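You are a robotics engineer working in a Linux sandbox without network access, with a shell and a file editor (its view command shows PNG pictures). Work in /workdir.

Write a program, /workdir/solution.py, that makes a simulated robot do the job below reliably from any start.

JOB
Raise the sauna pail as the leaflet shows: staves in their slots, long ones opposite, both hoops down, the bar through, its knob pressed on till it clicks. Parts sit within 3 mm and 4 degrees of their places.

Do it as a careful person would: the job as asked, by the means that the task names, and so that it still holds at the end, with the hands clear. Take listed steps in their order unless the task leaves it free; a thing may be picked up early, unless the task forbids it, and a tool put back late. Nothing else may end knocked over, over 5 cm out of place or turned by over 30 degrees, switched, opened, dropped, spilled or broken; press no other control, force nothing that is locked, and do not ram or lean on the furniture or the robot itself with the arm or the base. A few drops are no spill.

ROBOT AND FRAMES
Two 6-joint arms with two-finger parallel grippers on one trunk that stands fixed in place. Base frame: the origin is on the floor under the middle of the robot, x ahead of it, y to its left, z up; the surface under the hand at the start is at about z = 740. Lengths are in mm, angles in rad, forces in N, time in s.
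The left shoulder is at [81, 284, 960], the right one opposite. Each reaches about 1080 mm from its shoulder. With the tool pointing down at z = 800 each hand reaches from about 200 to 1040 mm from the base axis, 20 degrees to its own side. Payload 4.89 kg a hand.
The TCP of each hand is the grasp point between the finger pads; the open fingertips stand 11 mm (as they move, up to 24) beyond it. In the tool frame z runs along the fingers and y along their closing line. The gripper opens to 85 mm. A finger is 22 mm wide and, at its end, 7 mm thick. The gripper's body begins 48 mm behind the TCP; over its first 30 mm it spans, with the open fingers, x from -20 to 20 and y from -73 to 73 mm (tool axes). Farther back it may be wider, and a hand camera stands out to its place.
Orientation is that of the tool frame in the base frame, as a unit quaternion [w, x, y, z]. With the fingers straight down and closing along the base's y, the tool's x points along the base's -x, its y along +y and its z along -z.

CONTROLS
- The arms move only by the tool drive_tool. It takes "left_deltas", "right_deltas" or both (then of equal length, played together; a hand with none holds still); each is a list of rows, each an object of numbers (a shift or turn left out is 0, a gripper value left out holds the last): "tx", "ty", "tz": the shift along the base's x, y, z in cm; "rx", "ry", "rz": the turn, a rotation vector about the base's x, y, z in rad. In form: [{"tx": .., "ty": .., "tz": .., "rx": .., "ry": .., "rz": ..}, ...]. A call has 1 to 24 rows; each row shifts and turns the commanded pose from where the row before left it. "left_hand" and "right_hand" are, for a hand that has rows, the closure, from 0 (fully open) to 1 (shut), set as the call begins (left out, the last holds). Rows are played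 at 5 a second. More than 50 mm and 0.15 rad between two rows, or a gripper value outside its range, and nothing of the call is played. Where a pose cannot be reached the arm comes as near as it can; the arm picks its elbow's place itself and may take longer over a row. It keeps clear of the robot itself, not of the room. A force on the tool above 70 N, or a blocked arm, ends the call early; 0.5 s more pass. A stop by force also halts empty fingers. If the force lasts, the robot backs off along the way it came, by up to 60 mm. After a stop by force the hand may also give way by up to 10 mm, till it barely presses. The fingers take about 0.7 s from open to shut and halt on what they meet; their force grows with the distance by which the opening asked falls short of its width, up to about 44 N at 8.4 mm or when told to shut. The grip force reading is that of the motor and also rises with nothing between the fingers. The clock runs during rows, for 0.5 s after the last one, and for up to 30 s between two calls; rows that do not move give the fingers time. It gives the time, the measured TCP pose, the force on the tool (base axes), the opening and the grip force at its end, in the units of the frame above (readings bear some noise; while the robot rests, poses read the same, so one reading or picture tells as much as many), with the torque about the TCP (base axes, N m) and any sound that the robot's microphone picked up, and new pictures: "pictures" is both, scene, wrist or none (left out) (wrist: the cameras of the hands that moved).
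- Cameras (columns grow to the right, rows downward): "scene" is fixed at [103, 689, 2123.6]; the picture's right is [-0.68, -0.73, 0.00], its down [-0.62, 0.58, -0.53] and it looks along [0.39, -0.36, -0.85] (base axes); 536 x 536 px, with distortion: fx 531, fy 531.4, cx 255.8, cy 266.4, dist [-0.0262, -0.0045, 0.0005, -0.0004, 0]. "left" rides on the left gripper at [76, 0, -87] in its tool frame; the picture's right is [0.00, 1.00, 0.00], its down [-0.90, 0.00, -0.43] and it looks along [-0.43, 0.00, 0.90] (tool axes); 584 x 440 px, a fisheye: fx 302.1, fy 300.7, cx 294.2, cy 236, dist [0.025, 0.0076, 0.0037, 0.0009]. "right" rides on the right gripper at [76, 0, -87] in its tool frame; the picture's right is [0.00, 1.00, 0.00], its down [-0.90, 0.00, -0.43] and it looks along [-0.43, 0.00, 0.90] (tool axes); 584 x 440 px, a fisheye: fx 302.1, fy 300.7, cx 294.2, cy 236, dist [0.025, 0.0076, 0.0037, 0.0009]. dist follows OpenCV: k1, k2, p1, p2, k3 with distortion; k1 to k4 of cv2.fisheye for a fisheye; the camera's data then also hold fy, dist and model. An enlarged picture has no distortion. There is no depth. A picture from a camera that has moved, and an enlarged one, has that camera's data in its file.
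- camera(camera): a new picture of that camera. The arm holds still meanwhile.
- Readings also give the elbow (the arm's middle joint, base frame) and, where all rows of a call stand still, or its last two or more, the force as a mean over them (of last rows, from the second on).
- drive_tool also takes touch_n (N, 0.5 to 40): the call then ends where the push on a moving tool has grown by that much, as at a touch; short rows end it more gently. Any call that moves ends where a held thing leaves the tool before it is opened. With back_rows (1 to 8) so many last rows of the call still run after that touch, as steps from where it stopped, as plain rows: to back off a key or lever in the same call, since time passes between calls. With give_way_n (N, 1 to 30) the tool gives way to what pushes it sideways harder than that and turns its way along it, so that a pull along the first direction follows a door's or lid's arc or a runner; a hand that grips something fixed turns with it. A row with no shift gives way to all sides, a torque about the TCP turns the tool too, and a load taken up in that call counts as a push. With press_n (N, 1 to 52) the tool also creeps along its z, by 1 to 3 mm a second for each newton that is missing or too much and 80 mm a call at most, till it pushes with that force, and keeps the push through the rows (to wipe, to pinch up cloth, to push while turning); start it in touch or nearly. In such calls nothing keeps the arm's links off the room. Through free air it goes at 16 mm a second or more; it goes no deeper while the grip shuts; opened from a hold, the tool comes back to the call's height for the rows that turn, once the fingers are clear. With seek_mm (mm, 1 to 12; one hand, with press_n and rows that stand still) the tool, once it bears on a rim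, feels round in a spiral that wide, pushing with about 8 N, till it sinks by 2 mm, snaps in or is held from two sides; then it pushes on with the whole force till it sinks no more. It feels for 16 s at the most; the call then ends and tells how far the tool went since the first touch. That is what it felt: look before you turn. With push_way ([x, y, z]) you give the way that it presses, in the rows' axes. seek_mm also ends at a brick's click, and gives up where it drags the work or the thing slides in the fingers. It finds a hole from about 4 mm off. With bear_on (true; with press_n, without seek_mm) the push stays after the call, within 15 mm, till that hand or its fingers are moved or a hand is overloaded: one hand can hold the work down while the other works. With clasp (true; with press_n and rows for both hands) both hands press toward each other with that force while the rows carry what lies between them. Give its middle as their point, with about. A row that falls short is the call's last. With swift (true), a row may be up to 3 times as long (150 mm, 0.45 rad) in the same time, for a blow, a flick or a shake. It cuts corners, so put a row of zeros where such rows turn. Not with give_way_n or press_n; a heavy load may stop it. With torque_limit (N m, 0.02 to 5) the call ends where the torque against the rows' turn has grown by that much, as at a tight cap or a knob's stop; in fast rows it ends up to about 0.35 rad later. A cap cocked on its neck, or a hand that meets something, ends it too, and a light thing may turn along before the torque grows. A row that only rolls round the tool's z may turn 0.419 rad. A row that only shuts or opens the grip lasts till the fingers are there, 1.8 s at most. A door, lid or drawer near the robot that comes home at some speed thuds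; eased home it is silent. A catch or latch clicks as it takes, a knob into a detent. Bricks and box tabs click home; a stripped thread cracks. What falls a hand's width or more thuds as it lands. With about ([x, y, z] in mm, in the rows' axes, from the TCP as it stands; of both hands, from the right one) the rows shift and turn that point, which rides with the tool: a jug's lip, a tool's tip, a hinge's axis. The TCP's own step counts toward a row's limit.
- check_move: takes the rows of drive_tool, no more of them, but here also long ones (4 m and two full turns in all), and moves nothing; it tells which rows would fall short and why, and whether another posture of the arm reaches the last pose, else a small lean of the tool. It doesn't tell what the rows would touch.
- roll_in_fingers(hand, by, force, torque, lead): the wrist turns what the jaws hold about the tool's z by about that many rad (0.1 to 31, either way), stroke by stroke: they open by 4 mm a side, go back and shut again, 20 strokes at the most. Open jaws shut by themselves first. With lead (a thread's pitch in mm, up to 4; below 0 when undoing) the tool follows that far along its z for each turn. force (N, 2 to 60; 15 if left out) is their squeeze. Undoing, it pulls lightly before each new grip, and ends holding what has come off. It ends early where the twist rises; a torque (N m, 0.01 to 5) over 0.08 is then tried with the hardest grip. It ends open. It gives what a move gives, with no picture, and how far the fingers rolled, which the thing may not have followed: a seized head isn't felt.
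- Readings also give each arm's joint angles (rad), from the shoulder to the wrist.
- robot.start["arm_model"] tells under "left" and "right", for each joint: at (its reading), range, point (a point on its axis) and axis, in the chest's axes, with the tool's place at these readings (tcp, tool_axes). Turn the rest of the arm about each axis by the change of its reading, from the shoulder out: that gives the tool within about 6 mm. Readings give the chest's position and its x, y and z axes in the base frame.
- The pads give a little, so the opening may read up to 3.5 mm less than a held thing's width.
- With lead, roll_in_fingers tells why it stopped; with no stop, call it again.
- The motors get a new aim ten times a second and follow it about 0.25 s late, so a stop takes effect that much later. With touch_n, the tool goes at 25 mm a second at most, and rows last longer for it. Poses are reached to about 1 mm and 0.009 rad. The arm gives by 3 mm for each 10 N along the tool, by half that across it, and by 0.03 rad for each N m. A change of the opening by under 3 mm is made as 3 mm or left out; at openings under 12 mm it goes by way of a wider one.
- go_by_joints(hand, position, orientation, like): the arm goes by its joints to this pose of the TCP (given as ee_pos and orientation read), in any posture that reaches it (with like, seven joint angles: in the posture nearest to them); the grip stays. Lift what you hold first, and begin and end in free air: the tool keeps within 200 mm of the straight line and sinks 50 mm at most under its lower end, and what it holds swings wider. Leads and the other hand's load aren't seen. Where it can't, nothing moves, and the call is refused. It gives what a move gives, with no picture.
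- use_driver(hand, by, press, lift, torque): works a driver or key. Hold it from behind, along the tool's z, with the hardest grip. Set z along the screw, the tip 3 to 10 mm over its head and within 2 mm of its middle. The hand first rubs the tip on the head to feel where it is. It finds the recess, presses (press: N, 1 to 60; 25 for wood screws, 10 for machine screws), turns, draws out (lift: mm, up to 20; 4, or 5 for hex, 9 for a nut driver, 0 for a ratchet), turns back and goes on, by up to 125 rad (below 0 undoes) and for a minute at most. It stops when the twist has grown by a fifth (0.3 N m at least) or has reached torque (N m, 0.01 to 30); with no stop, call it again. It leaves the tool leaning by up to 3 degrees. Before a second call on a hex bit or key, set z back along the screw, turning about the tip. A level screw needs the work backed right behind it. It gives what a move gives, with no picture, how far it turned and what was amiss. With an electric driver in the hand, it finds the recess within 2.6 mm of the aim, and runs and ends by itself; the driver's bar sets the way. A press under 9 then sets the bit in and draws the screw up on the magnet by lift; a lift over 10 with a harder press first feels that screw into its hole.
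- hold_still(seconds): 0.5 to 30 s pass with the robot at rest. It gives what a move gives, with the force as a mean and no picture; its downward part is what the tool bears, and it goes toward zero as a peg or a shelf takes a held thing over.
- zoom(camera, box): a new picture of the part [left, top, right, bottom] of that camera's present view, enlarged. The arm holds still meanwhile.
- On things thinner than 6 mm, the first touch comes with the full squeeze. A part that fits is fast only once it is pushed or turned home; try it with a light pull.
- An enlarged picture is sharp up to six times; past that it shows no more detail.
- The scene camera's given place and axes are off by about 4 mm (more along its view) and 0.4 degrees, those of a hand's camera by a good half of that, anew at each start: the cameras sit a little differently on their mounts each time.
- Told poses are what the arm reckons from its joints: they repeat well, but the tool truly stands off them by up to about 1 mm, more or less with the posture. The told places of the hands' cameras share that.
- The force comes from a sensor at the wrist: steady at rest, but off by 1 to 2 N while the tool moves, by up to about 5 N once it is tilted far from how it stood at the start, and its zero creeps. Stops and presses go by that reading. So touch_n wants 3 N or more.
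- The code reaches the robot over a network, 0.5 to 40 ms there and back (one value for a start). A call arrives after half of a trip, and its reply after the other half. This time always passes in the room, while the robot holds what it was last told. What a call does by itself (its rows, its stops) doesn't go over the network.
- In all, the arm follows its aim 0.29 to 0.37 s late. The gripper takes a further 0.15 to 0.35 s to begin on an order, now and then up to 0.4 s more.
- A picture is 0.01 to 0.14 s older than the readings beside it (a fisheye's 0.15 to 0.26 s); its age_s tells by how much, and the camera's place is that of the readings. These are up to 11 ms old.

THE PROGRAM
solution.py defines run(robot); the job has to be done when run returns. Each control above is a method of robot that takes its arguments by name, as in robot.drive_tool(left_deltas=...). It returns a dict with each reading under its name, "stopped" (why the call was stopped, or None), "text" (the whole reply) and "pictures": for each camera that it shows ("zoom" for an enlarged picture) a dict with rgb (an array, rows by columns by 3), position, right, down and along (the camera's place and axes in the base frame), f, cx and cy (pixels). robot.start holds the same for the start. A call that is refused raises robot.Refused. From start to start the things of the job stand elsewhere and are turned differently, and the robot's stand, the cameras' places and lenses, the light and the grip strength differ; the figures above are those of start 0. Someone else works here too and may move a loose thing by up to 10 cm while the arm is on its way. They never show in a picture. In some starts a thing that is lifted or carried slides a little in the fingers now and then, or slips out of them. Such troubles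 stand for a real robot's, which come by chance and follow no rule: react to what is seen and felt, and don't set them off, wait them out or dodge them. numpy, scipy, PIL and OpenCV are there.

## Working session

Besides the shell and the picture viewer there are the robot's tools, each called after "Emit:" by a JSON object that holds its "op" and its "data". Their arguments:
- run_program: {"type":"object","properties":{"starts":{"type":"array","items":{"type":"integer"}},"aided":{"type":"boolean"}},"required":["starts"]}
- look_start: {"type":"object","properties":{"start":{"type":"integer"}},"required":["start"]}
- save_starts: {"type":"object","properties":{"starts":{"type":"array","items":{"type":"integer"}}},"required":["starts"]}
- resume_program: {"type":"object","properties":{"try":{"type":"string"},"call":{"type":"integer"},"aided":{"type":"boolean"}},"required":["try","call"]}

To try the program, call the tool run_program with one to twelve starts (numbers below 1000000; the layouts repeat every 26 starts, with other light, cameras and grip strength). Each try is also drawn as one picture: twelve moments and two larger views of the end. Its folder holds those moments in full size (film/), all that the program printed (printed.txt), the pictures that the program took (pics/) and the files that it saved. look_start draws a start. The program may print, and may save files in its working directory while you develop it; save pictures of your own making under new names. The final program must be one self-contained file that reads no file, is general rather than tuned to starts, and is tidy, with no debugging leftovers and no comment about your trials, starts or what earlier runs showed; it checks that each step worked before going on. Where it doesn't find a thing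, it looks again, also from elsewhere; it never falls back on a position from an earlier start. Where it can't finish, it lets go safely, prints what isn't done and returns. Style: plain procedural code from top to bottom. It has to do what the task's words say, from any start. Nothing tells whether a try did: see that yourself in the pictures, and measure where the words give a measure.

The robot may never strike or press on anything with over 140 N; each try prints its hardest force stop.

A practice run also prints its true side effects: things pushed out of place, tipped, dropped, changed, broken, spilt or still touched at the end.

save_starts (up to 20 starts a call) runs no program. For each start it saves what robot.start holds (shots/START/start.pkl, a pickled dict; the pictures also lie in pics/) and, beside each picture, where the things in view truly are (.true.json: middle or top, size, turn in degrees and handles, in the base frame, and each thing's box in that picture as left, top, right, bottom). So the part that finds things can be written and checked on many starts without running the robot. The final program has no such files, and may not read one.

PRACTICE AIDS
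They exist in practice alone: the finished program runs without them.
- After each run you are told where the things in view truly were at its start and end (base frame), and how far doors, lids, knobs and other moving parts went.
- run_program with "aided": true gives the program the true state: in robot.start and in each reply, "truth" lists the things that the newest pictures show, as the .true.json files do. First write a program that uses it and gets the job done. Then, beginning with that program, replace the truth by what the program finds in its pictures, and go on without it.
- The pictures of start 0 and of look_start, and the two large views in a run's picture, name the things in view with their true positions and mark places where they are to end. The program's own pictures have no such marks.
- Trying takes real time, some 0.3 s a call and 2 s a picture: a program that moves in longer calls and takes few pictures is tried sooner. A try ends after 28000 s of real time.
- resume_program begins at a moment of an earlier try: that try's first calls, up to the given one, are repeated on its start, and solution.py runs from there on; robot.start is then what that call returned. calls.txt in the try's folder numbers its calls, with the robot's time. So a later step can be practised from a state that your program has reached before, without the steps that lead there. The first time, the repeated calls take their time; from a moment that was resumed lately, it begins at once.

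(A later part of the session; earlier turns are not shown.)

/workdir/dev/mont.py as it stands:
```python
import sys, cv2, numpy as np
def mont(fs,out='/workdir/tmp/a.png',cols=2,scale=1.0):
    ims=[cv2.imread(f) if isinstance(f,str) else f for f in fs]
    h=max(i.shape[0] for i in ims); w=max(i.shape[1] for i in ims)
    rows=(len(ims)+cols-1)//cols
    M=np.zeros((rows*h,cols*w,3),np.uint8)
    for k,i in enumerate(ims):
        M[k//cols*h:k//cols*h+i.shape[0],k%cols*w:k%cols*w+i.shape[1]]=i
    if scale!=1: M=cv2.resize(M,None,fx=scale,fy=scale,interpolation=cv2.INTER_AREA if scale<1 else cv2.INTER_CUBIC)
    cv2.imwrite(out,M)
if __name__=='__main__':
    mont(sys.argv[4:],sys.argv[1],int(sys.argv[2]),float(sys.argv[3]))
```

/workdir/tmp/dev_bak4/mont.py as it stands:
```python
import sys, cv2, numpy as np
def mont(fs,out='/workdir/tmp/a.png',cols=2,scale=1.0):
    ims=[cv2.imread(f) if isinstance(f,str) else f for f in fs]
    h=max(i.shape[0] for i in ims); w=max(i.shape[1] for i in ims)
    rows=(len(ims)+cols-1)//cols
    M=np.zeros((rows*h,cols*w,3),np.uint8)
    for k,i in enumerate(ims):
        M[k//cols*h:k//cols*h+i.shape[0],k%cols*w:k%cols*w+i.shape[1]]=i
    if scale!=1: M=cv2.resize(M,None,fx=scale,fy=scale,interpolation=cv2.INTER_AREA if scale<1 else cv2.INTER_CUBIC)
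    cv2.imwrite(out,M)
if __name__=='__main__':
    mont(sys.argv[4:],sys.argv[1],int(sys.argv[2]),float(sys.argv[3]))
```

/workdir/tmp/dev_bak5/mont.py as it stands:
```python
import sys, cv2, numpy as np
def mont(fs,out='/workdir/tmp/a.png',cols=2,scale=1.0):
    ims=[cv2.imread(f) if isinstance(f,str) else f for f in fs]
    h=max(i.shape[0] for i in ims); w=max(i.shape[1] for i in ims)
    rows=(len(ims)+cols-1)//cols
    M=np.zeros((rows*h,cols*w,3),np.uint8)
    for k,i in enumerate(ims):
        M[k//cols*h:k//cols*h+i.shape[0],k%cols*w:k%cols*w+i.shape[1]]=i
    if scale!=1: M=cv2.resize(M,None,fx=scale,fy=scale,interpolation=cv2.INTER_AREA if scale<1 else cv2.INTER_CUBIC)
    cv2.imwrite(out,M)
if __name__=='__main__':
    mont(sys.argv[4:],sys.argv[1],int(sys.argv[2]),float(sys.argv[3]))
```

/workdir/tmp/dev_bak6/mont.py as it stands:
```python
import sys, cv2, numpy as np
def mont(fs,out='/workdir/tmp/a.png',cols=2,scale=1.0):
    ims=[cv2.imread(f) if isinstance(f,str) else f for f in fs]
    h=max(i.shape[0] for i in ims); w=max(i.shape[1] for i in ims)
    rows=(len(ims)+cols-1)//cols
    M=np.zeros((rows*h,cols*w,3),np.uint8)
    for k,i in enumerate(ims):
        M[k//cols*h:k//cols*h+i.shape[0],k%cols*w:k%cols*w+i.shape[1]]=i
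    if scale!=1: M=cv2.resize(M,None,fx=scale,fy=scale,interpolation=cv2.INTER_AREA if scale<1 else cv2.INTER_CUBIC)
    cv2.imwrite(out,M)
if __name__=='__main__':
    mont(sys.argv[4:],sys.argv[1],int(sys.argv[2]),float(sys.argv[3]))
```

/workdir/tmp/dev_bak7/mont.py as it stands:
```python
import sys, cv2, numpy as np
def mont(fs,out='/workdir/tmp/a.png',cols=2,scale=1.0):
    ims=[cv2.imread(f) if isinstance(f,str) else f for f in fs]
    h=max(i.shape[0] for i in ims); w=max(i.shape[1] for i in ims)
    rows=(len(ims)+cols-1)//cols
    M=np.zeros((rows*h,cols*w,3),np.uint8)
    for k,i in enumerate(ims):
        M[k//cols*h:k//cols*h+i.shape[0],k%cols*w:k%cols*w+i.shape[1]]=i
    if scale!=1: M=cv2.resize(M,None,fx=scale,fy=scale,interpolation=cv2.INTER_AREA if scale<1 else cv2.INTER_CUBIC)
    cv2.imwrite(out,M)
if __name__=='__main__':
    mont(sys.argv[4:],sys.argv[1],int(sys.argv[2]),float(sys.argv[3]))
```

View /workdir/tmp/a.png

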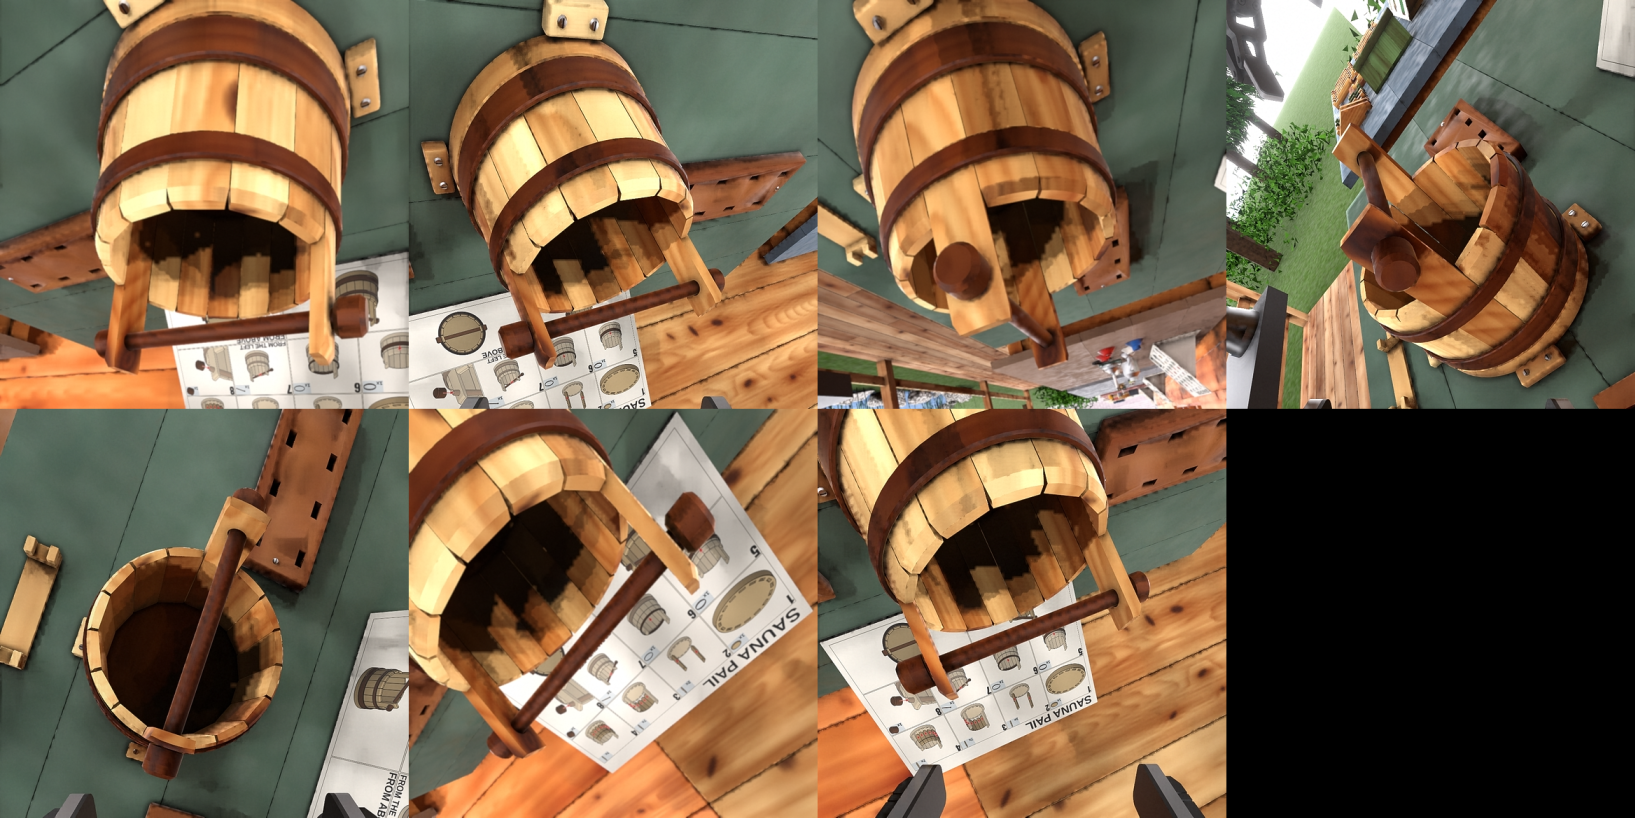

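```bash
cd /workdir && mkdir -p tmp/dev_bak10 && cp dev/p*.py tmp/dev_bak10/ && diff tmp/dev_bak9/p5_find.py dev/p5_find.py; diff tmp/dev_bak9/p6_things.py dev/p6_things.py; python3 dev/final.py /workdir/solution.py; wc solution.py; grep -nE "DEV|trace|pickle|open\(|snapshot|truth|start [0-9]|run [0-9]" solution.py; sed -n 1,120p solution.py
```

```text
289a290,300
> def best_guesses(guesses):
>     """The dozen best of the guesses (score, kind, pose), with three at the most in one place."""
>     kept, places = [], []
>     for score, kind, T in sorted(guesses, key=lambda guess: -guess[0]):
>         middle = apply(T, stave_middle(kind))
>         if score > 0.55 and sum(length(middle - place) < 20 for place in places) < 3:
>             kept.append((score, kind, T))
>             places.append(middle)
>     return kept[:12]
> 
> 
307c318,334
<     return sorted((guess for guess in guesses if guess[0] > 0.55), key=lambda guess: -guess[0])[:12]
---
>     return best_guesses(guesses)
> 
> 
> def leaning_guesses(plans):
>     """Poses of short staves that lean against the pail from outside, with their scores."""
>     size, half, guesses = len(plans[0]["seen"]) * PLAN_STEP, (TENON + TOP["short"]) / 2, []
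>     aside, out, lift = grid(0.036 * np.arange(-12, 13), UPPER_RADIUS + np.array([6, 10, 14]), [2, 12])
>     for angle, tilt, up in itertools.product(np.arange(24) * np.pi / 12, np.radians([4, 12, 22, 33, 45, 56]), (1, -1)):
>         lean = rotation(angle * EZ) @ rotation(-tilt * EY)
>         tops = world["base"][:3, 3] * [1, 1, 0] + out[:, None] * heading(angle + aside)
>         middles = tops + (TABLE + lift + 2 * half * lean[2, 2])[:, None] * EZ - half * lean[:, 2]
>         middles = middles[(np.abs(middles[:, :2] - plans[0]["low"] - size / 2) < size / 2 - 30).all(1)]
>         if len(middles):
>             T = pose_of(middles[0], lean @ np.diag([1, up, up])) @ pose_of(-stave_middle("short"))
>             scores = outline_score(ROUGH_STAVES["short"], T, middles - middles[0], plans)
>             guesses.append((scores.max(), "short", pose_of(middles[scores.argmax()] - middles[0]) @ T))
>     return best_guesses(guesses)
352c379
<     standing = [part for slot, kind in world["placed"].items() for part in stave_boxes(standing_stave(slot, kind))]
---
>     standing = [part for other in in_slots() for part in stave_boxes(other)]
356a384,388
> def at_wall(stave):
>     """Whether a stave stands at the pail's wall, whose own edges look much like one."""
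>     return abs(stave["pose"][2, 2]) > 0.6 and length((stave_centre(stave) - world["base"][:3, 3])[:2]) < 140
> 
> 
389,390c421,422
<     for guess in standing_guesses(plans):
<         if not taken(apply(guess[2], stave_middle("short")), EZ):
---
>     for guess in (leaning_guesses(plans) if world["placed"] else []) + standing_guesses(plans):
>         if not taken(apply(guess[2], stave_middle("short")), guess[2][:3, 2]):
400c432
<             stave = max((fitted_stave(kind, T, [*views, *more_views], staves) for kind, T in guesses),
---
>             stave = max((fitted_stave(kind, T, [*views, *more_views], staves + in_slots()) for kind, T in guesses),
402c434
<             if stave["grade"] > 0.5 and not any(clash(other, stave) for other in staves):
---
>             if stave["grade"] > (0.64 if at_wall(stave) else 0.5) and not any(clash(other, stave) for other in staves):
246c246
<     staves = world["staves"] + [standing_stave(slot, kind) for slot, kind in world["placed"].items()]
---
>     staves = world["staves"] + in_slots()
2953 lines; 0 long
['at pail', 'bar', 'base', 'base in doubt', 'bases', 'bench', 'bumps', 'doubts', 'dragged', 'easel', 'failed', 'fitted', 'fixed', 'fresh', 'from above', 'heard', 'layer', 'mount', 'parked', 'placed', 'pressed at', 'presses', 'racks', 'searches', 'sheet', 'staves', 'stocks', 'surveys', 'taken at', 'things', 'troubles']
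  2952  19518 147865 solution.py
"""Raise the sauna pail: staves into the base, both hoops down, the bar through, the knob on.

Lengths are in mm, angles in rad. Poses are 4 x 4 matrices in the robot's base frame.
"""
import contextlib
import itertools

import cv2
import numpy as np
from scipy.ndimage import gaussian_filter
from scipy.spatial import ConvexHull
from scipy.spatial.transform import Rotation

cv2.setNumThreads(1)

EX, EY, EZ = np.eye(3)
ATTITUDES = Rotation.random(2500, random_state=0).as_matrix()
HANDS = ("left", "right")
SIDE = {"left": 1.0, "right": -1.0}
OTHER = {"left": "right", "right": "left"}

# ---------------------------------------------------------------- sizes of the parts
TABLE = 740.0
BASE_HEIGHT, BASE_RADIUS, RACK_HEIGHT = 24.0, 98.0, 22.0
SLOTS, SLOT_RADIUS, SLOT_LENGTH, SLOT_WIDTH = 16, 84.0, 20.6, 8.6
PITCH = 2 * np.pi / SLOTS
# A stave's frame lies in its shoulder: x points out of the pail and z up the stave.
TENON, STEP, TOP = 14.0, 73.0, {"short": 109.0, "long": 179.0}
LOWER_RADIUS, UPPER_RADIUS, HOLE_HEIGHT, HOLE_RADIUS = 91.0, 88.0, 153.5, 7.5
LONG_SLOTS = (4, 12)
# The long staves come first; then each side is filled from both of them towards its middle.
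SLOT_ORDER = [("long", ([4], [12])),
              ("short", ([3, 2, 1, 0], [13, 14, 15, 0])),
              ("short", ([5, 6, 7, 8], [11, 10, 9, 8]))]
# A hoop's frame lies in the middle of its foot. Sizes are inner radius, outer radius and height.
HOOP_SIZES = {"wide": (91.8, 95.8, 25.0), "narrow": (88.6, 92.5, 15.0)}
HOOP_SEATS = {"wide": 0.0, "narrow": STEP}
# The bar's frame lies under its head and z points to its tip; the knob's lies in its mouth and z points inward.
BAR_RADIUS, BAR_LENGTH, HEAD_RADIUS, HEAD_LENGTH = 6.0, 188.0, 12.0, 18.0
KNOB_RADIUS, KNOB_LENGTH, MOUTH_RADIUS = 13.0, 20.0, 7.5
FITTERS = {"wide": HANDS, "narrow": HANDS, "bar": ("left",), "knob": ("right",)}
NAMES = {"wide": "wide hoop", "narrow": "narrow hoop", "bar": "bar", "knob": "knob", "pail": "whole pail"}

# What the program knows at present, filled in as it goes.
arms = {}
world = {}


# ---------------------------------------------------------------- geometry
def unit(v):
    v = np.asarray(v, float)
    return v / (np.linalg.norm(v, axis=-1, keepdims=True) + 1e-12)


def heading(angle):
    return np.stack([np.cos(angle), np.sin(angle), np.zeros_like(angle)], -1)


def pose_of(p, R=None):
    p = np.asarray(p, float)
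    R = np.eye(3) if R is None else R
    T = np.zeros(np.broadcast_shapes(p.shape[:-1], R.shape[:-2]) + (4, 4))
    T[..., :3, :3], T[..., :3, 3], T[..., 3, 3] = R, p, 1
    return T


def axes_from(z, y):
    """The rotation with this z axis whose y axis is nearest to y."""
    z, y = np.broadcast_arrays(unit(z), np.asarray(y, float))
    y = unit(y - z * (y * z).sum(-1, keepdims=True))
    return np.stack([np.cross(y, z), y, z], -1)


def rotation(vector):
    vector = np.asarray(vector, float)
    return Rotation.from_rotvec(vector.reshape(-1, 3)).as_matrix().reshape(vector.shape[:-1] + (3, 3))


def turn_between(A, B):
    """Rotation vector, in base axes, that takes pose A to pose B."""
    R = B[..., :3, :3] @ np.swapaxes(A[..., :3, :3], -1, -2)
    return Rotation.from_matrix(R.reshape(-1, 3, 3)).as_rotvec().reshape(R.shape[:-2] + (3,))


def turned(vector, about=(0, 0, 0)):
    R = rotation(vector)
    return pose_of(np.asarray(about, float) - R @ np.asarray(about, float), R)


def shift(x=0.0, y=0.0, z=0.0):
    return pose_of(np.stack(np.broadcast_arrays(x, y, z), -1))


def invert(T):
    R = np.swapaxes(T[..., :3, :3], -1, -2)
    return pose_of(-(R @ T[..., :3, 3:])[..., 0], R)


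def apply(T, points):
    points = np.asarray(points, float)
    if points.ndim == 1:
        return T[..., :3, :3] @ points + T[..., :3, 3]
    return points @ np.swapaxes(T[..., :3, :3], -1, -2) + T[..., None, :3, 3]


def length(v):
    return np.linalg.norm(v, axis=-1)


def grid(*values):
    """All combinations of the values, one flat array for each argument."""
    return [a.ravel() for a in np.meshgrid(*[np.asarray(v, float) for v in values], indexing="ij")]


# ---------------------------------------------------------------- the arms
UPPER_ARM, FOREARM, WRIST_LINK, TOOL_LENGTH, WRIST_OFFSET = 425.0, 392.0, 100.0, 242.05, 134.0
SHOULDER_HEIGHT = 960.0
JOINT_LOW = np.array([-1.6, -0.7, 0.16, -1.08, 0.3, -2.98])
JOINT_HIGH = np.array([1.6, 1.9, 2.75, 4.68, 2.25, 2.98])
JOINT_SPARE = np.array([0.03, 0.03, 0.17, 0.06, 0.06, 0.08])
```

Emit:
{"op": "run_program", "data": {"starts": [86,87,88,89,90,91,92,93,94,95,96,97]}}

```text
start 86: the program ran to its end; ended at 1462 s after 965 calls; force stops 0; side effects: none; picture: runs/028_start86/film.png
truly, at the start (base frame, mm): long stave middle [654.0, -523.0, 747.0], turned 33.0 degrees; short stave middle [928.0, -99.0, 747.0], turned 164.0 degrees; short stave middle [733.0, -450.0, 747.0], turned 26.0 degrees; short stave middle [783.0, -566.0, 747.0], turned 18.0 degrees; short stave middle [923.0, -248.0, 747.0], turned 17.0 degrees; short stave middle [971.0, -524.0, 747.0], turned -87.0 degrees; short stave middle [897.0, 22.0, 747.0], turned -179.0 degrees; short stave middle [870.0, -23.0, 768.0], turned 17.0 degrees; long stave middle [866.0, 310.0, 769.0], turned 3.0 degrees; short stave middle [969.0, 282.0, 747.0], turned -158.0 degrees; short stave middle [967.0, 369.0, 747.0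], turned 10.0 degrees; short stave middle [940.0, 120.0, 747.0], turned 175.0 degrees; short stave middle [685.0, 386.0, 747.0], turned -32.0 degrees; short stave middle [721.0, 222.0, 769.0], turned -159.0 degrees; short stave middle [966.0, 200.0, 747.0], turned 44.0 degrees; short stave middle [846.0, 129.0, 769.0], turned 3.0 degrees
truly, at the end (base frame, mm): long stave middle [760.0, 33.0, 845.0], turned 90.0 degrees; short stave middle [792.0, 27.0, 810.0], turned 68.0 degrees; short stave middle [701.0, -110.0, 810.0], turned -135.0 degrees; short stave middle [683.0, -83.0, 810.0], turned -157.0 degrees; short stave middle [838.0, -18.0, 810.0], turned 22.0 degrees; short stave middle [683.0, -18.0, 810.0], turned 158.0 degrees; short stave middle [820.0, 9.0, 810.0], turned 45.0 degrees; short stave middle [838.0, -83.0, 810.0], turned -23.0 degrees; long stave middle [760.0, -134.0, 845.0], turned -90.0 degrees; short stave middle [701.0, 9.0, 810.0], turned 135.0 degrees; short stave middle [728.0, 27.0, 810.0], turned 113.0 degrees; short stave middle [676.0, -51.0, 810.0], turned -179.0 degrees; short stave middle [819.0, -110.0, 810.0], turned -45.0 degrees; short stave middle [844.0, -50.0, 810.0], turned 0.0 degrees; short stave middle [728.0, -128.0, 810.0], turned -113.0 degrees; short stave middle [792.0, -128.0, 810.0], turned -67.0 degrees
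The pail is raised.

start 87: the program ran to its end; ended at 1642 s after 1054 calls; force stops 0; side effects: none; picture: runs/028_start87/film.png
truly, at the start (base frame, mm): long stave middle [691.0, -365.0, 754.0], turned -96.0 degrees; short stave middle [725.0, -513.0, 747.0], turned -96.0 degrees; short stave middle [771.0, -126.0, 754.0], turned 91.0 degrees; short stave middle [927.0, -89.0, 747.0], turned -45.0 degrees; short stave middle [944.0, -157.0, 747.0], turned -100.0 degrees; short stave middle [697.0, -420.0, 747.0], turned -124.0 degrees; short stave middle [891.0, -489.0, 747.0], turned 165.0 degrees; short stave middle [1010.0, -316.0, 747.0], turned 56.0 degrees; long stave middle [680.0, 249.0, 762.0], turned 27.0 degrees; short stave middle [849.0, 132.0, 747.0], turned -86.0 degrees; short stave middle [894.0, 52.0, 747.0], turned -158.0 degrees; short stave middle [671.0, 413.0, 747.0], turned 66.0 degrees; short stave middle [1006.0, 280.0, 747.0], turned 115.0 degrees; short stave middle [870.0, 143.0, 761.0], turned 94.0 degrees; short stave middle [947.0, 482.0, 747.0], turned 9.0 degrees; short stave middle [955.0, 368.0, 747.0], turned -58.0 degrees
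truly, at the end (base frame, mm): long stave middle [760.0, -84.0, 845.0], turned -90.0 degrees; short stave middle [683.0, 32.0, 810.0], turned 157.0 degrees; short stave middle [793.0, 77.0, 811.0], turned 67.0 degrees; short stave middle [844.0, 0.0, 810.0], turned 0.0 degrees; short stave middle [838.0, 32.0, 810.0], turned 23.0 degrees; short stave middle [728.0, -78.0, 810.0], turned -112.0 degrees; short stave middle [820.0, 59.0, 810.0], turned 45.0 degrees; short stave middle [683.0, -32.0, 810.0], turned -157.0 degrees; long stave middle [760.0, 84.0, 845.0], turned 90.0 degrees; short stave middle [676.0, 0.0, 810.0], turned 179.0 degrees; short stave middle [792.0, -78.0, 810.0], turned -68.0 degrees; short stave middle [838.0, -32.0, 810.0], turned -23.0 degrees; short stave middle [701.0, -59.0, 810.0], turned -134.0 degrees; short stave middle [820.0, -60.0, 810.0], turned -46.0 degrees; short stave middle [728.0, 77.0, 810.0], turned 112.0 degrees; short stave middle [701.0, 59.0, 810.0], turned 135.0 degrees
The pail is raised.

start 88: the program ran to its end; ended at 1582 s after 1044 calls; force stops 0; side effects: none; picture: runs/028_start88/film.png
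truly, at the start (base frame, mm): long stave middle [951.0, -345.0, 747.0], turned 13.0 degrees; short stave middle [866.0, -370.0, 754.0], turned 171.0 degrees; short stave middle [729.0, -540.0, 747.0], turned -113.0 degrees; short stave middle [873.0, 235.0, 747.0], turned -87.0 degrees; short stave middle [715.0, -422.0, 747.0], turned 14.0 degrees; short stave middle [838.0, -122.0, 747.0], turned -12.0 degrees; short stave middle [531.0, -471.0, 747.0], turned 109.0 degrees; short stave middle [848.0, -290.0, 764.0], turned 0.0 degrees; long stave middle [638.0, 167.0, 747.0], turned 166.0 degrees; short stave middle [871.0, 438.0, 747.0], turned -50.0 degrees; short stave middle [964.0, 328.0, 747.0], turned -47.0 degrees; short stave middle [663.0, 152.0, 753.0], turned 133.0 degrees; short stave middle [583.0, 200.0, 764.0], turned -100.0 degrees; short stave middle [789.0, 526.0, 747.0], turned -43.0 degrees; short stave middle [905.0, -31.0, 747.0], turned -3.0 degrees; short stave middle [892.0, 474.0, 747.0], turned -144.0 degrees
truly, at the end (base frame, mm): long stave middle [711.0, -84.0, 845.0], turned -90.0 degrees; short stave middle [651.0, 59.0, 810.0], turned 134.0 degrees; short stave middle [770.0, -60.0, 810.0], turned -46.0 degrees; short stave middle [679.0, -77.0, 810.0], turned -113.0 degrees; short stave middle [679.0, 77.0, 810.0], turned 112.0 degrees; short stave middle [743.0, 77.0, 810.0], turned 67.0 degrees; short stave middle [788.0, -32.0, 810.0], turned -23.0 degrees; short stave middle [633.0, 32.0, 810.0], turned 157.0 degrees; long stave middle [711.0, 84.0, 846.0], turned 90.0 degrees; short stave middle [633.0, -32.0, 810.0], turned -157.0 degrees; short stave middle [795.0, 0.0, 810.0], turned 1.0 degrees; short stave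 middle [788.0, 32.0, 810.0], turned 23.0 degrees; short stave middle [743.0, -78.0, 810.0], turned -68.0 degrees; short stave middle [627.0, 0.0, 810.0], turned -180.0 degrees; short stave middle [770.0, 59.0, 810.0], turned 45.0 degrees; short stave middle [651.0, -59.0, 810.0], turned -135.0 degrees
The pail is raised.

start 89: the program ran to its end; ended at 1635 s after 1051 calls; force stops 0; side effects: none; picture: runs/028_start89/film.png
truly, at the start (base frame, mm): long stave middle [1019.0, -498.0, 747.0], turned 47.0 degrees; short stave middle [679.0, -502.0, 747.0], turned -3.0 degrees; short stave middle [891.0, -517.0, 747.0], turned -91.0 degrees; short stave middle [686.0, -288.0, 756.0], turned -177.0 degrees; short stave middle [1003.0, -287.0, 747.0], turned -138.0 degrees; short stave middle [604.0, -515.0, 747.0], turned -172.0 degrees; short stave middle [1038.0, -271.0, 747.0], turned -138.0 degrees; short stave middle [936.0, -222.0, 747.0], turned 161.0 degrees; long stave middle [838.0, 332.0, 769.0], turned 9.0 degrees; short stave middle [706.0, 483.0, 747.0], turned 77.0 degrees; short stave middle [970.0, 392.0, 747.0], turned -87.0 degrees; short stave middle [838.0, -193.0, 747.0], turned -91.0 degrees; short stave middle [643.0, 380.0, 747.0], turned 98.0 degrees; short stave middle [932.0, 232.0, 747.0], turned 10.0 degrees; short stave middle [757.0, 396.0, 747.0], turned -9.0 degrees; short stave middle [892.0, 89.0, 747.0], turned 103.0 degrees
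truly, at the end (base frame, mm): long stave middle [760.0, -135.0, 846.0], turned -90.0 degrees; short stave middle [728.0, 27.0, 810.0], turned 112.0 degrees; short stave middle [844.0, -51.0, 810.0], turned 1.0 degrees; short stave middle [792.0, 26.0, 810.0], turned 68.0 degrees; short stave middle [683.0, -83.0, 810.0], turned -158.0 degrees; short stave middle [838.0, -19.0, 810.0], turned 23.0 degrees; short stave middle [676.0, -51.0, 810.0], turned 180.0 degrees; short stave middle [683.0, -19.0, 810.0], turned 157.0 degrees; long stave middle [760.0, 32.0, 846.0], turned 90.0 degrees; short stave middle [728.0, -129.0, 810.0], turned -112.0 degrees; short stave middle [701.0, -111.0, 810.0], turned -134.0 degrees; short stave middle [792.0, -129.0, 810.0], turned -68.0 degrees; short stave middle [820.0, 8.0, 810.0], turned 45.0 degrees; short stave middle [838.0, -83.0, 810.0], turned -23.0 degrees; short stave middle [820.0, -111.0, 810.0], turned -46.0 degrees; short stave middle [701.0, 8.0, 810.0], turned 135.0 degrees
The pail is raised.

start 90: the program ran to its end; ended at 1692 s after 1060 calls; force stops 0; side effects: none; picture: runs/028_start90/film.png
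truly, at the start (base frame, mm): long stave middle [709.0, -587.0, 747.0], turned -139.0 degrees; short stave middle [642.0, -483.0, 747.0], turned -23.0 degrees; short stave middle [587.0, -599.0, 747.0], turned -108.0 degrees; short stave middle [946.0, -460.0, 747.0], turned 180.0 degrees; short stave middle [877.0, -431.0, 747.0], turned -172.0 degrees; short stave middle [590.0, -647.0, 747.0], turned -7.0 degrees; short stave middle [525.0, -480.0, 747.0], turned 14.0 degrees; short stave middle [888.0, -143.0, 747.0], turned -169.0 degrees; long stave middle [857.0, 379.0, 747.0], turned -139.0 degrees; short stave middle [679.0, 340.0, 756.0], turned -37.0 degrees; short stave middle [964.0, 220.0, 747.0], turned -131.0 degrees; short stave middle [765.0, 36.0, 747.0], turned 82.0 degrees; short stave middle [891.0, 49.0, 747.0], turned -17.0 degrees; short stave middle [775.0, 407.0, 747.0], turned -81.0 degrees; short stave middle [658.0, 378.0, 747.0], turned 143.0 degrees; short stave middle [971.0, 337.0, 747.0], turned -97.0 degrees
truly, at the end (base frame, mm): long stave middle [710.0, -184.0, 845.0], turned -90.0 degrees; short stave middle [794.0, -101.0, 810.0], turned 0.0 degrees; short stave middle [678.0, -178.0, 810.0], turned -112.0 degrees; short stave middle [678.0, -23.0, 810.0], turned 112.0 degrees; short stave middle [633.0, -132.0, 810.0], turned -157.0 degrees; short stave middle [651.0, -160.0, 810.0], turned -135.0 degrees; short stave middle [633.0, -68.0, 810.0], turned 157.0 degrees; short stave middle [742.0, -23.0, 811.0], turned 67.0 degrees; long stave middle [710.0, -16.0, 846.0], turned 90.0 degrees; short stave middle [788.0, -68.0, 810.0], turned 23.0 degrees; short stave middle [769.0, -160.0, 810.0], turned -45.0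 degrees; short stave middle [626.0, -100.0, 810.0], turned 180.0 degrees; short stave middle [769.0, -41.0, 810.0], turned 45.0 degrees; short stave middle [742.0, -178.0, 810.0], turned -68.0 degrees; short stave middle [788.0, -132.0, 810.0], turned -23.0 degrees; short stave middle [651.0, -41.0, 810.0], turned 135.0 degrees
The pail is raised.

start 91: the program ran to its end; ended at 1468 s after 949 calls; force stops 0; side effects: none; picture: runs/028_start91/film.png
truly, at the start (base frame, mm): long stave middle [940.0, -245.0, 747.0], turned -14.0 degrees; short stave middle [701.0, -469.0, 747.0], turned -66.0 degrees; short stave middle [870.0, -44.0, 753.0], turned -88.0 degrees; short stave middle [861.0, -451.0, 747.0], turned 160.0 degrees; short stave middle [904.0, -130.0, 763.0], turned 0.0 degrees; short stave middle [721.0, -414.0, 747.0], turned 85.0 degrees; short stave middle [556.0, -77.0, 747.0], turned -82.0 degrees; short stave middle [907.0, 53.0, 747.0], turned -14.0 degrees; long stave middle [848.0, 275.0, 768.0], turned -17.0 degrees; short stave middle [708.0, 486.0, 747.0], turned -128.0 degrees; short stave middle [712.0, 285.0, 747.0], turned 79.0 degrees; short stave middle [622.0, 225.0, 747.0], turned -123.0 degrees; short stave middle [738.0, 558.0, 747.0], turned 83.0 degrees; short stave middle [901.0, 179.0, 747.0], turned 177.0 degrees; short stave middle [943.0, 413.0, 747.0], turned 33.0 degrees; short stave middle [731.0, 216.0, 747.0], turned -15.0 degrees
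truly, at the end (base frame, mm): long stave middle [760.0, 133.0, 846.0], turned 90.0 degrees; short stave middle [701.0, 109.0, 810.0], turned 135.0 degrees; short stave middle [793.0, 127.0, 810.0], turned 68.0 degrees; short stave middle [683.0, 17.0, 810.0], turned -158.0 degrees; short stave middle [838.0, 82.0, 810.0], turned 23.0 degrees; short stave middle [683.0, 82.0, 810.0], turned 158.0 degrees; short stave middle [844.0, 50.0, 810.0], turned 1.0 degrees; short stave middle [820.0, -9.0, 810.0], turned -45.0 degrees; long stave middle [760.0, -34.0, 845.0], turned -90.0 degrees; short stave middle [676.0, 49.0, 810.0], turned 179.0 degrees; short stave middle [838.0, 18.0, 810.0], turned -23.0 degrees; short stave middle [819.0, 109.0, 810.0], turned 46.0 degrees; short stave middle [728.0, -28.0, 810.0], turned -111.0 degrees; short stave middle [793.0, -28.0, 810.0], turned -67.0 degrees; short stave middle [701.0, -10.0, 810.0], turned -135.0 degrees; short stave middle [728.0, 127.0, 810.0], turned 113.0 degrees
The pail is raised.

start 92: the program ran to its end; ended at 1524 s after 1080 calls; force stops 0; side effects: none; picture: runs/028_start92/film.png
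truly, at the start (base frame, mm): long stave middle [840.0, -52.0, 755.0], turned -141.0 degrees; short stave middle [661.0, -396.0, 747.0], turned 6.0 degrees; short stave middle [642.0, -508.0, 747.0], turned -170.0 degrees; short stave middle [859.0, 14.0, 747.0], turned 38.0 degrees; short stave middle [952.0, -433.0, 747.0], turned -119.0 degrees; short stave middle [928.0, -3.0, 747.0], turned -97.0 degrees; short stave middle [878.0, -199.0, 747.0], turned -156.0 degrees; short stave middle [889.0, -388.0, 747.0], turned 175.0 degrees; long stave middle [901.0, 444.0, 747.0], turned 110.0 degrees; short stave middle [908.0, 358.0, 747.0], turned -144.0 degrees; short stave middle [648.0, 209.0, 766.0], turned 165.0 degrees; short stave middle [862.0, 75.0, 747.0], turned -140.0 degrees; short stave middle [638.0, 447.0, 758.0], turned -48.0 degrees; short stave middle [915.0, 280.0, 747.0], turned 159.0 degrees; short stave middle [738.0, 439.0, 801.0], turned 38.0 degrees; short stave middle [616.0, 462.0, 747.0], turned 131.0 degrees
truly, at the end (base frame, mm): long stave middle [709.0, 82.0, 846.0], turned 90.0 degrees; short stave middle [769.0, 58.0, 810.0], turned 45.0 degrees; short stave middle [678.0, -79.0, 810.0], turned -112.0 degrees; short stave middle [769.0, -61.0, 810.0], turned -45.0 degrees; short stave middle [651.0, -61.0, 810.0], turned -134.0 degrees; short stave middle [626.0, -2.0, 810.0], turned -180.0 degrees; short stave middle [632.0, 30.0, 810.0], turned 158.0 degrees; short stave middle [787.0, -33.0, 810.0], turned -22.0 degrees; long stave middle [710.0, -85.0, 845.0], turned -90.0 degrees; short stave middle [677.0, 76.0, 810.0], turned 113.0 degrees; short stave middle [742.0, 76.0, 810.0], turned 68.0 degrees; short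 stave middle [742.0, -79.0, 810.0], turned -68.0 degrees; short stave middle [787.0, 31.0, 810.0], turned 23.0 degrees; short stave middle [794.0, -1.0, 810.0], turned 0.0 degrees; short stave middle [632.0, -34.0, 810.0], turned -157.0 degrees; short stave middle [650.0, 58.0, 810.0], turned 135.0 degrees
Stopped, as the bar met something. Not done: bar, knob, whole pail.

start 93: the program ran to its end; ended at 1611 s after 1042 calls; force stops 0; side effects: none; picture: runs/028_start93/film.png
truly, at the start (base frame, mm): long stave middle [658.0, -376.0, 765.0], turned -173.0 degrees; short stave middle [906.0, -152.0, 747.0], turned -138.0 degrees; short stave middle [665.0, -420.0, 748.0], turned -98.0 degrees; short stave middle [936.0, -291.0, 747.0], turned -164.0 degrees; short stave middle [952.0, -433.0, 747.0], turned 169.0 degrees; short stave middle [898.0, -550.0, 755.0], turned 140.0 degrees; short stave middle [629.0, -418.0, 763.0], turned -150.0 degrees; short stave middle [936.0, -574.0, 747.0], turned -39.0 degrees; long stave middle [982.0, 362.0, 747.0], turned 144.0 degrees; short stave middle [959.0, 237.0, 756.0], turned -162.0 degrees; short stave middle [933.0, 60.0, 747.0], turned -171.0 degrees; short stave middle [630.0, 407.0, 747.0], turned 57.0 degrees; short stave middle [821.0, 87.0, 747.0], turned -93.0 degrees; short stave middle [834.0, 387.0, 801.0], turned 53.0 degrees; short stave middle [757.0, 450.0, 747.0], turned -169.0 degrees; short stave middle [805.0, 141.0, 808.0], turned 180.0 degrees
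truly, at the end (base frame, mm): long stave middle [760.0, -134.0, 845.0], turned -90.0 degrees; short stave middle [793.0, 27.0, 810.0], turned 67.0 degrees; short stave middle [844.0, -51.0, 810.0], turned 0.0 degrees; short stave middle [683.0, -18.0, 810.0], turned 157.0 degrees; short stave middle [683.0, -82.0, 810.0], turned -157.0 degrees; short stave middle [701.0, 9.0, 810.0], turned 135.0 degrees; short stave middle [838.0, -19.0, 810.0], turned 22.0 degrees; short stave middle [728.0, -128.0, 810.0], turned -112.0 degrees; long stave middle [761.0, 34.0, 846.0], turned 90.0 degrees; short stave middle [677.0, -50.0, 810.0], turned 179.0 degrees; short stave middle [792.0, -128.0, 810.0], turned -68.0 degrees; short stave middle [820.0, -110.0, 810.0], turned -45.0 degrees; short stave middle [728.0, 27.0, 810.0], turned 112.0 degrees; short stave middle [701.0, -110.0, 810.0], turned -134.0 degrees; short stave middle [838.0, -83.0, 810.0], turned -23.0 degrees; short stave middle [820.0, 8.0, 810.0], turned 45.0 degrees
The pail is raised.

start 94: the program ran to its end; ended at 1915 s after 1203 calls; force stops 0; side effects: none; picture: runs/028_start94/film.png
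truly, at the start (base frame, mm): long stave middle [960.0, -259.0, 753.0], turned 119.0 degrees; short stave middle [994.0, -303.0, 747.0], turned -23.0 degrees; short stave middle [772.0, -138.0, 747.0], turned 98.0 degrees; short stave middle [854.0, -34.0, 747.0], turned -49.0 degrees; short stave middle [636.0, -459.0, 747.0], turned -155.0 degrees; short stave middle [551.0, -486.0, 747.0], turned 43.0 degrees; short stave middle [704.0, -223.0, 747.0], turned -11.0 degrees; short stave middle [516.0, -508.0, 756.0], turned -137.0 degrees; long stave middle [877.0, 278.0, 747.0], turned 50.0 degrees; short stave middle [684.0, 397.0, 747.0], turned 159.0 degrees; short stave middle [755.0, 512.0, 747.0], turned -72.0 degrees; short stave middle [832.0, 63.0, 747.0], turned -111.0 degrees; short stave middle [927.0, 445.0, 747.0], turned -142.0 degrees; short stave middle [773.0, 173.0, 769.0], turned -67.0 degrees; short stave middle [489.0, 36.0, 747.0], turned 8.0 degrees; short stave middle [606.0, 421.0, 747.0], turned 173.0 degrees
truly, at the end (base frame, mm): long stave middle [711.0, 84.0, 845.0], turned 90.0 degrees; short stave middle [651.0, -60.0, 810.0], turned -135.0 degrees; short stave middle [742.0, -78.0, 810.0], turned -68.0 degrees; short stave middle [788.0, 32.0, 810.0], turned 22.0 degrees; short stave middle [633.0, 32.0, 810.0], turned 158.0 degrees; short stave middle [651.0, 59.0, 810.0], turned 135.0 degrees; short stave middle [626.0, 0.0, 810.0], turned 180.0 degrees; short stave middle [794.0, -1.0, 810.0], turned 0.0 degrees; long stave middle [710.0, -84.0, 845.0], turned -90.0 degrees; short stave middle [788.0, -33.0, 810.0], turned -23.0 degrees; short stave middle [770.0, -60.0, 810.0], turned -45.0 degrees; short stave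 middle [743.0, 77.0, 810.0], turned 67.0 degrees; short stave middle [678.0, 77.0, 810.0], turned 112.0 degrees; short stave middle [769.0, 59.0, 810.0], turned 45.0 degrees; short stave middle [633.0, -32.0, 810.0], turned -158.0 degrees; short stave middle [678.0, -78.0, 810.0], turned -113.0 degrees
The pail is raised.

start 95: the program ran to its end; ended at 1563 s after 1003 calls; force stops 0; side effects: none; picture: runs/028_start95/film.png
truly, at the start (base frame, mm): long stave middle [766.0, -537.0, 747.0], turned -45.0 degrees; short stave middle [663.0, -507.0, 747.0], turned -93.0 degrees; short stave middle [867.0, -89.0, 747.0], turned -37.0 degrees; short stave middle [505.0, -221.0, 747.0], turned -60.0 degrees; short stave middle [705.0, -393.0, 747.0], turned -93.0 degrees; short stave middle [651.0, -210.0, 756.0], turned 62.0 degrees; short stave middle [877.0, -399.0, 747.0], turned 21.0 degrees; short stave middle [612.0, -429.0, 747.0], turned 107.0 degrees; long stave middle [881.0, 392.0, 756.0], turned -78.0 degrees; short stave middle [911.0, 226.0, 747.0], turned -121.0 degrees; short stave middle [962.0, 449.0, 747.0], turned 12.0 degrees; short stave middle [530.0, 336.0, 747.0], turned 30.0 degrees; short stave middle [842.0, 442.0, 747.0], turned 102.0 degrees; short stave middle [864.0, 278.0, 747.0], turned 4.0 degrees; short stave middle [698.0, 120.0, 749.0], turned -90.0 degrees; short stave middle [692.0, 363.0, 747.0], turned 178.0 degrees
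truly, at the end (base frame, mm): long stave middle [710.0, -134.0, 845.0], turned -90.0 degrees; short stave middle [794.0, -50.0, 810.0], turned 0.0 degrees; short stave middle [742.0, 27.0, 810.0], turned 68.0 degrees; short stave middle [651.0, 9.0, 810.0], turned 135.0 degrees; short stave middle [632.0, -82.0, 810.0], turned -157.0 degrees; short stave middle [633.0, -18.0, 810.0], turned 157.0 degrees; short stave middle [678.0, 27.0, 810.0], turned 112.0 degrees; short stave middle [678.0, -128.0, 810.0], turned -113.0 degrees; long stave middle [710.0, 33.0, 845.0], turned 90.0 degrees; short stave middle [651.0, -109.0, 810.0], turned -135.0 degrees; short stave middle [787.0, -82.0, 810.0], turned -23.0 degrees; short stave middle [788.0, -19.0, 810.0], turned 23.0 degrees; short stave middle [769.0, -110.0, 810.0], turned -45.0 degrees; short stave middle [626.0, -50.0, 810.0], turned 180.0 degrees; short stave middle [769.0, 9.0, 810.0], turned 45.0 degrees; short stave middle [742.0, -128.0, 810.0], turned -68.0 degrees
The pail is raised.

start 96: the program ran to its end; ended at 1552 s after 1001 calls; force stops 0; side effects: none; picture: runs/028_start96/film.png
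truly, at the start (base frame, mm): long stave middle [661.0, -422.0, 747.0], turned -179.0 degrees; short stave middle [906.0, -365.0, 747.0], turned 13.0 degrees; short stave middle [579.0, -419.0, 747.0], turned 173.0 degrees; short stave middle [863.0, -33.0, 747.0], turned -41.0 degrees; short stave middle [896.0, -234.0, 747.0], turned -82.0 degrees; short stave middle [517.0, -433.0, 747.0], turned 162.0 degrees; short stave middle [857.0, -99.0, 747.0], turned -50.0 degrees; short stave middle [888.0, -429.0, 753.0], turned -167.0 degrees; long stave middle [728.0, 549.0, 747.0], turned -69.0 degrees; short stave middle [708.0, 497.0, 747.0], turned -154.0 degrees; short stave middle [858.0, 23.0, 756.0], turned -48.0 degrees; short stave middle [610.0, 135.0, 747.0], turned -151.0 degrees; short stave middle [656.0, 162.0, 747.0], turned 15.0 degrees; short stave middle [812.0, 181.0, 769.0], turned -25.0 degrees; short stave middle [919.0, 397.0, 747.0], turned -38.0 degrees; short stave middle [942.0, 326.0, 747.0], turned -8.0 degrees
truly, at the end (base frame, mm): long stave middle [710.0, -84.0, 845.0], turned -90.0 degrees; short stave middle [678.0, -78.0, 810.0], turned -112.0 degrees; short stave middle [626.0, 0.0, 810.0], turned -180.0 degrees; short stave middle [770.0, 59.0, 810.0], turned 45.0 degrees; short stave middle [651.0, 59.0, 810.0], turned 135.0 degrees; short stave middle [633.0, 31.0, 810.0], turned 157.0 degrees; short stave middle [788.0, 32.0, 810.0], turned 23.0 degrees; short stave middle [651.0, -60.0, 810.0], turned -134.0 degrees; long stave middle [710.0, 83.0, 846.0], turned 90.0 degrees; short stave middle [770.0, -60.0, 810.0], turned -45.0 degrees; short stave middle [743.0, 77.0, 810.0], turned 68.0 degrees; short stave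 middle [742.0, -78.0, 810.0], turned -68.0 degrees; short stave middle [788.0, -33.0, 810.0], turned -22.0 degrees; short stave middle [633.0, -33.0, 810.0], turned -157.0 degrees; short stave middle [678.0, 77.0, 810.0], turned 112.0 degrees; short stave middle [794.0, 0.0, 810.0], turned 0.0 degrees
The pail is raised.

start 97: the program ran to its end; ended at 1551 s after 1010 calls; force stops 0; side effects: none; picture: runs/028_start97/film.png
truly, at the start (base frame, mm): long stave middle [932.0, -402.0, 747.0], turned 153.0 degrees; short stave middle [856.0, -104.0, 752.0], turned 180.0 degrees; short stave middle [893.0, -492.0, 760.0], turned 167.0 degrees; short stave middle [874.0, -217.0, 747.0], turned -170.0 degrees; short stave middle [639.0, -530.0, 747.0], turned -69.0 degrees; short stave middle [869.0, -449.0, 747.0], turned -175.0 degrees; short stave middle [806.0, -595.0, 747.0], turned -112.0 degrees; short stave middle [735.0, -237.0, 747.0], turned -72.0 degrees; long stave middle [669.0, 338.0, 747.0], turned -57.0 degrees; short stave middle [615.0, 54.0, 747.0], turned -108.0 degrees; short stave middle [920.0, 390.0, 754.0], turned 20.0 degrees; short stave middle [622.0, 140.0, 764.0], turned -73.0 degrees; short stave middle [804.0, 6.0, 759.0], turned 51.0 degrees; short stave middle [847.0, 371.0, 747.0], turned 122.0 degrees; short stave middle [673.0, 427.0, 747.0], turned -118.0 degrees; short stave middle [702.0, 81.0, 747.0], turned 171.0 degrees
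truly, at the end (base frame, mm): long stave middle [710.0, -185.0, 846.0], turned -90.0 degrees; short stave middle [743.0, -23.0, 811.0], turned 68.0 degrees; short stave middle [650.0, -159.0, 810.0], turned -135.0 degrees; short stave middle [769.0, -41.0, 810.0], turned 45.0 degrees; short stave middle [633.0, -68.0, 810.0], turned 157.0 degrees; short stave middle [632.0, -132.0, 810.0], turned -158.0 degrees; short stave middle [678.0, -23.0, 810.0], turned 112.0 degrees; short stave middle [794.0, -100.0, 810.0], turned 0.0 degrees; long stave middle [710.0, -16.0, 846.0], turned 90.0 degrees; short stave middle [787.0, -68.0, 810.0], turned 22.0 degrees; short stave middle [678.0, -177.0, 811.0], turned -112.0 degrees; short stave middle [626.0, -100.0, 810.0], turned 180.0 degrees; short stave middle [651.0, -41.0, 810.0], turned 135.0 degrees; short stave middle [788.0, -132.0, 810.0], turned -23.0 degrees; short stave middle [769.0, -160.0, 810.0], turned -45.0 degrees; short stave middle [742.0, -178.0, 810.0], turned -68.0 degrees
The pail is raised.
```

```bash
cd /workdir && cp solution.py tmp/final_028.py && cat > dev/ends.py <<'E'
import sys,glob,os,cv2,numpy as np
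sys.path.insert(0,'/workdir/dev')
from mont import mont
ims=[]
for d in sorted(glob.glob('/workdir/runs/%s_start*'%sys.argv[1]),key=lambda d:int(d.split('start')[1])):
    fs=sorted(glob.glob(d+'/pics/*zoom.png'),key=lambda f:int(os.path.basename(f).split('_')[0]))
    for k in (-7,-1):
        im=cv2.resize(cv2.imread(fs[k]),(300,300),interpolation=cv2.INTER_AREA); cv2.putText(im,d.split('start')[1],(3,18),0,0.7,(0,255,255),2); ims.append(im)
mont(ims,sys.argv[2],6,1.0)
E
python3 dev/ends.py 028 tmp/a.png; tail -n 130 runs/028_start92/calls.txt | cut -c1-150 | head -5; wc -l runs/028_start92/calls.txt
```

```text
951 1385.7 s drive_tool
952 1385.7 s zoom
953 1386.8 s drive_tool
954 1387.6 s drive_tool
955 1388.4 s drive_tool
1080 runs/028_start92/calls.txt
```

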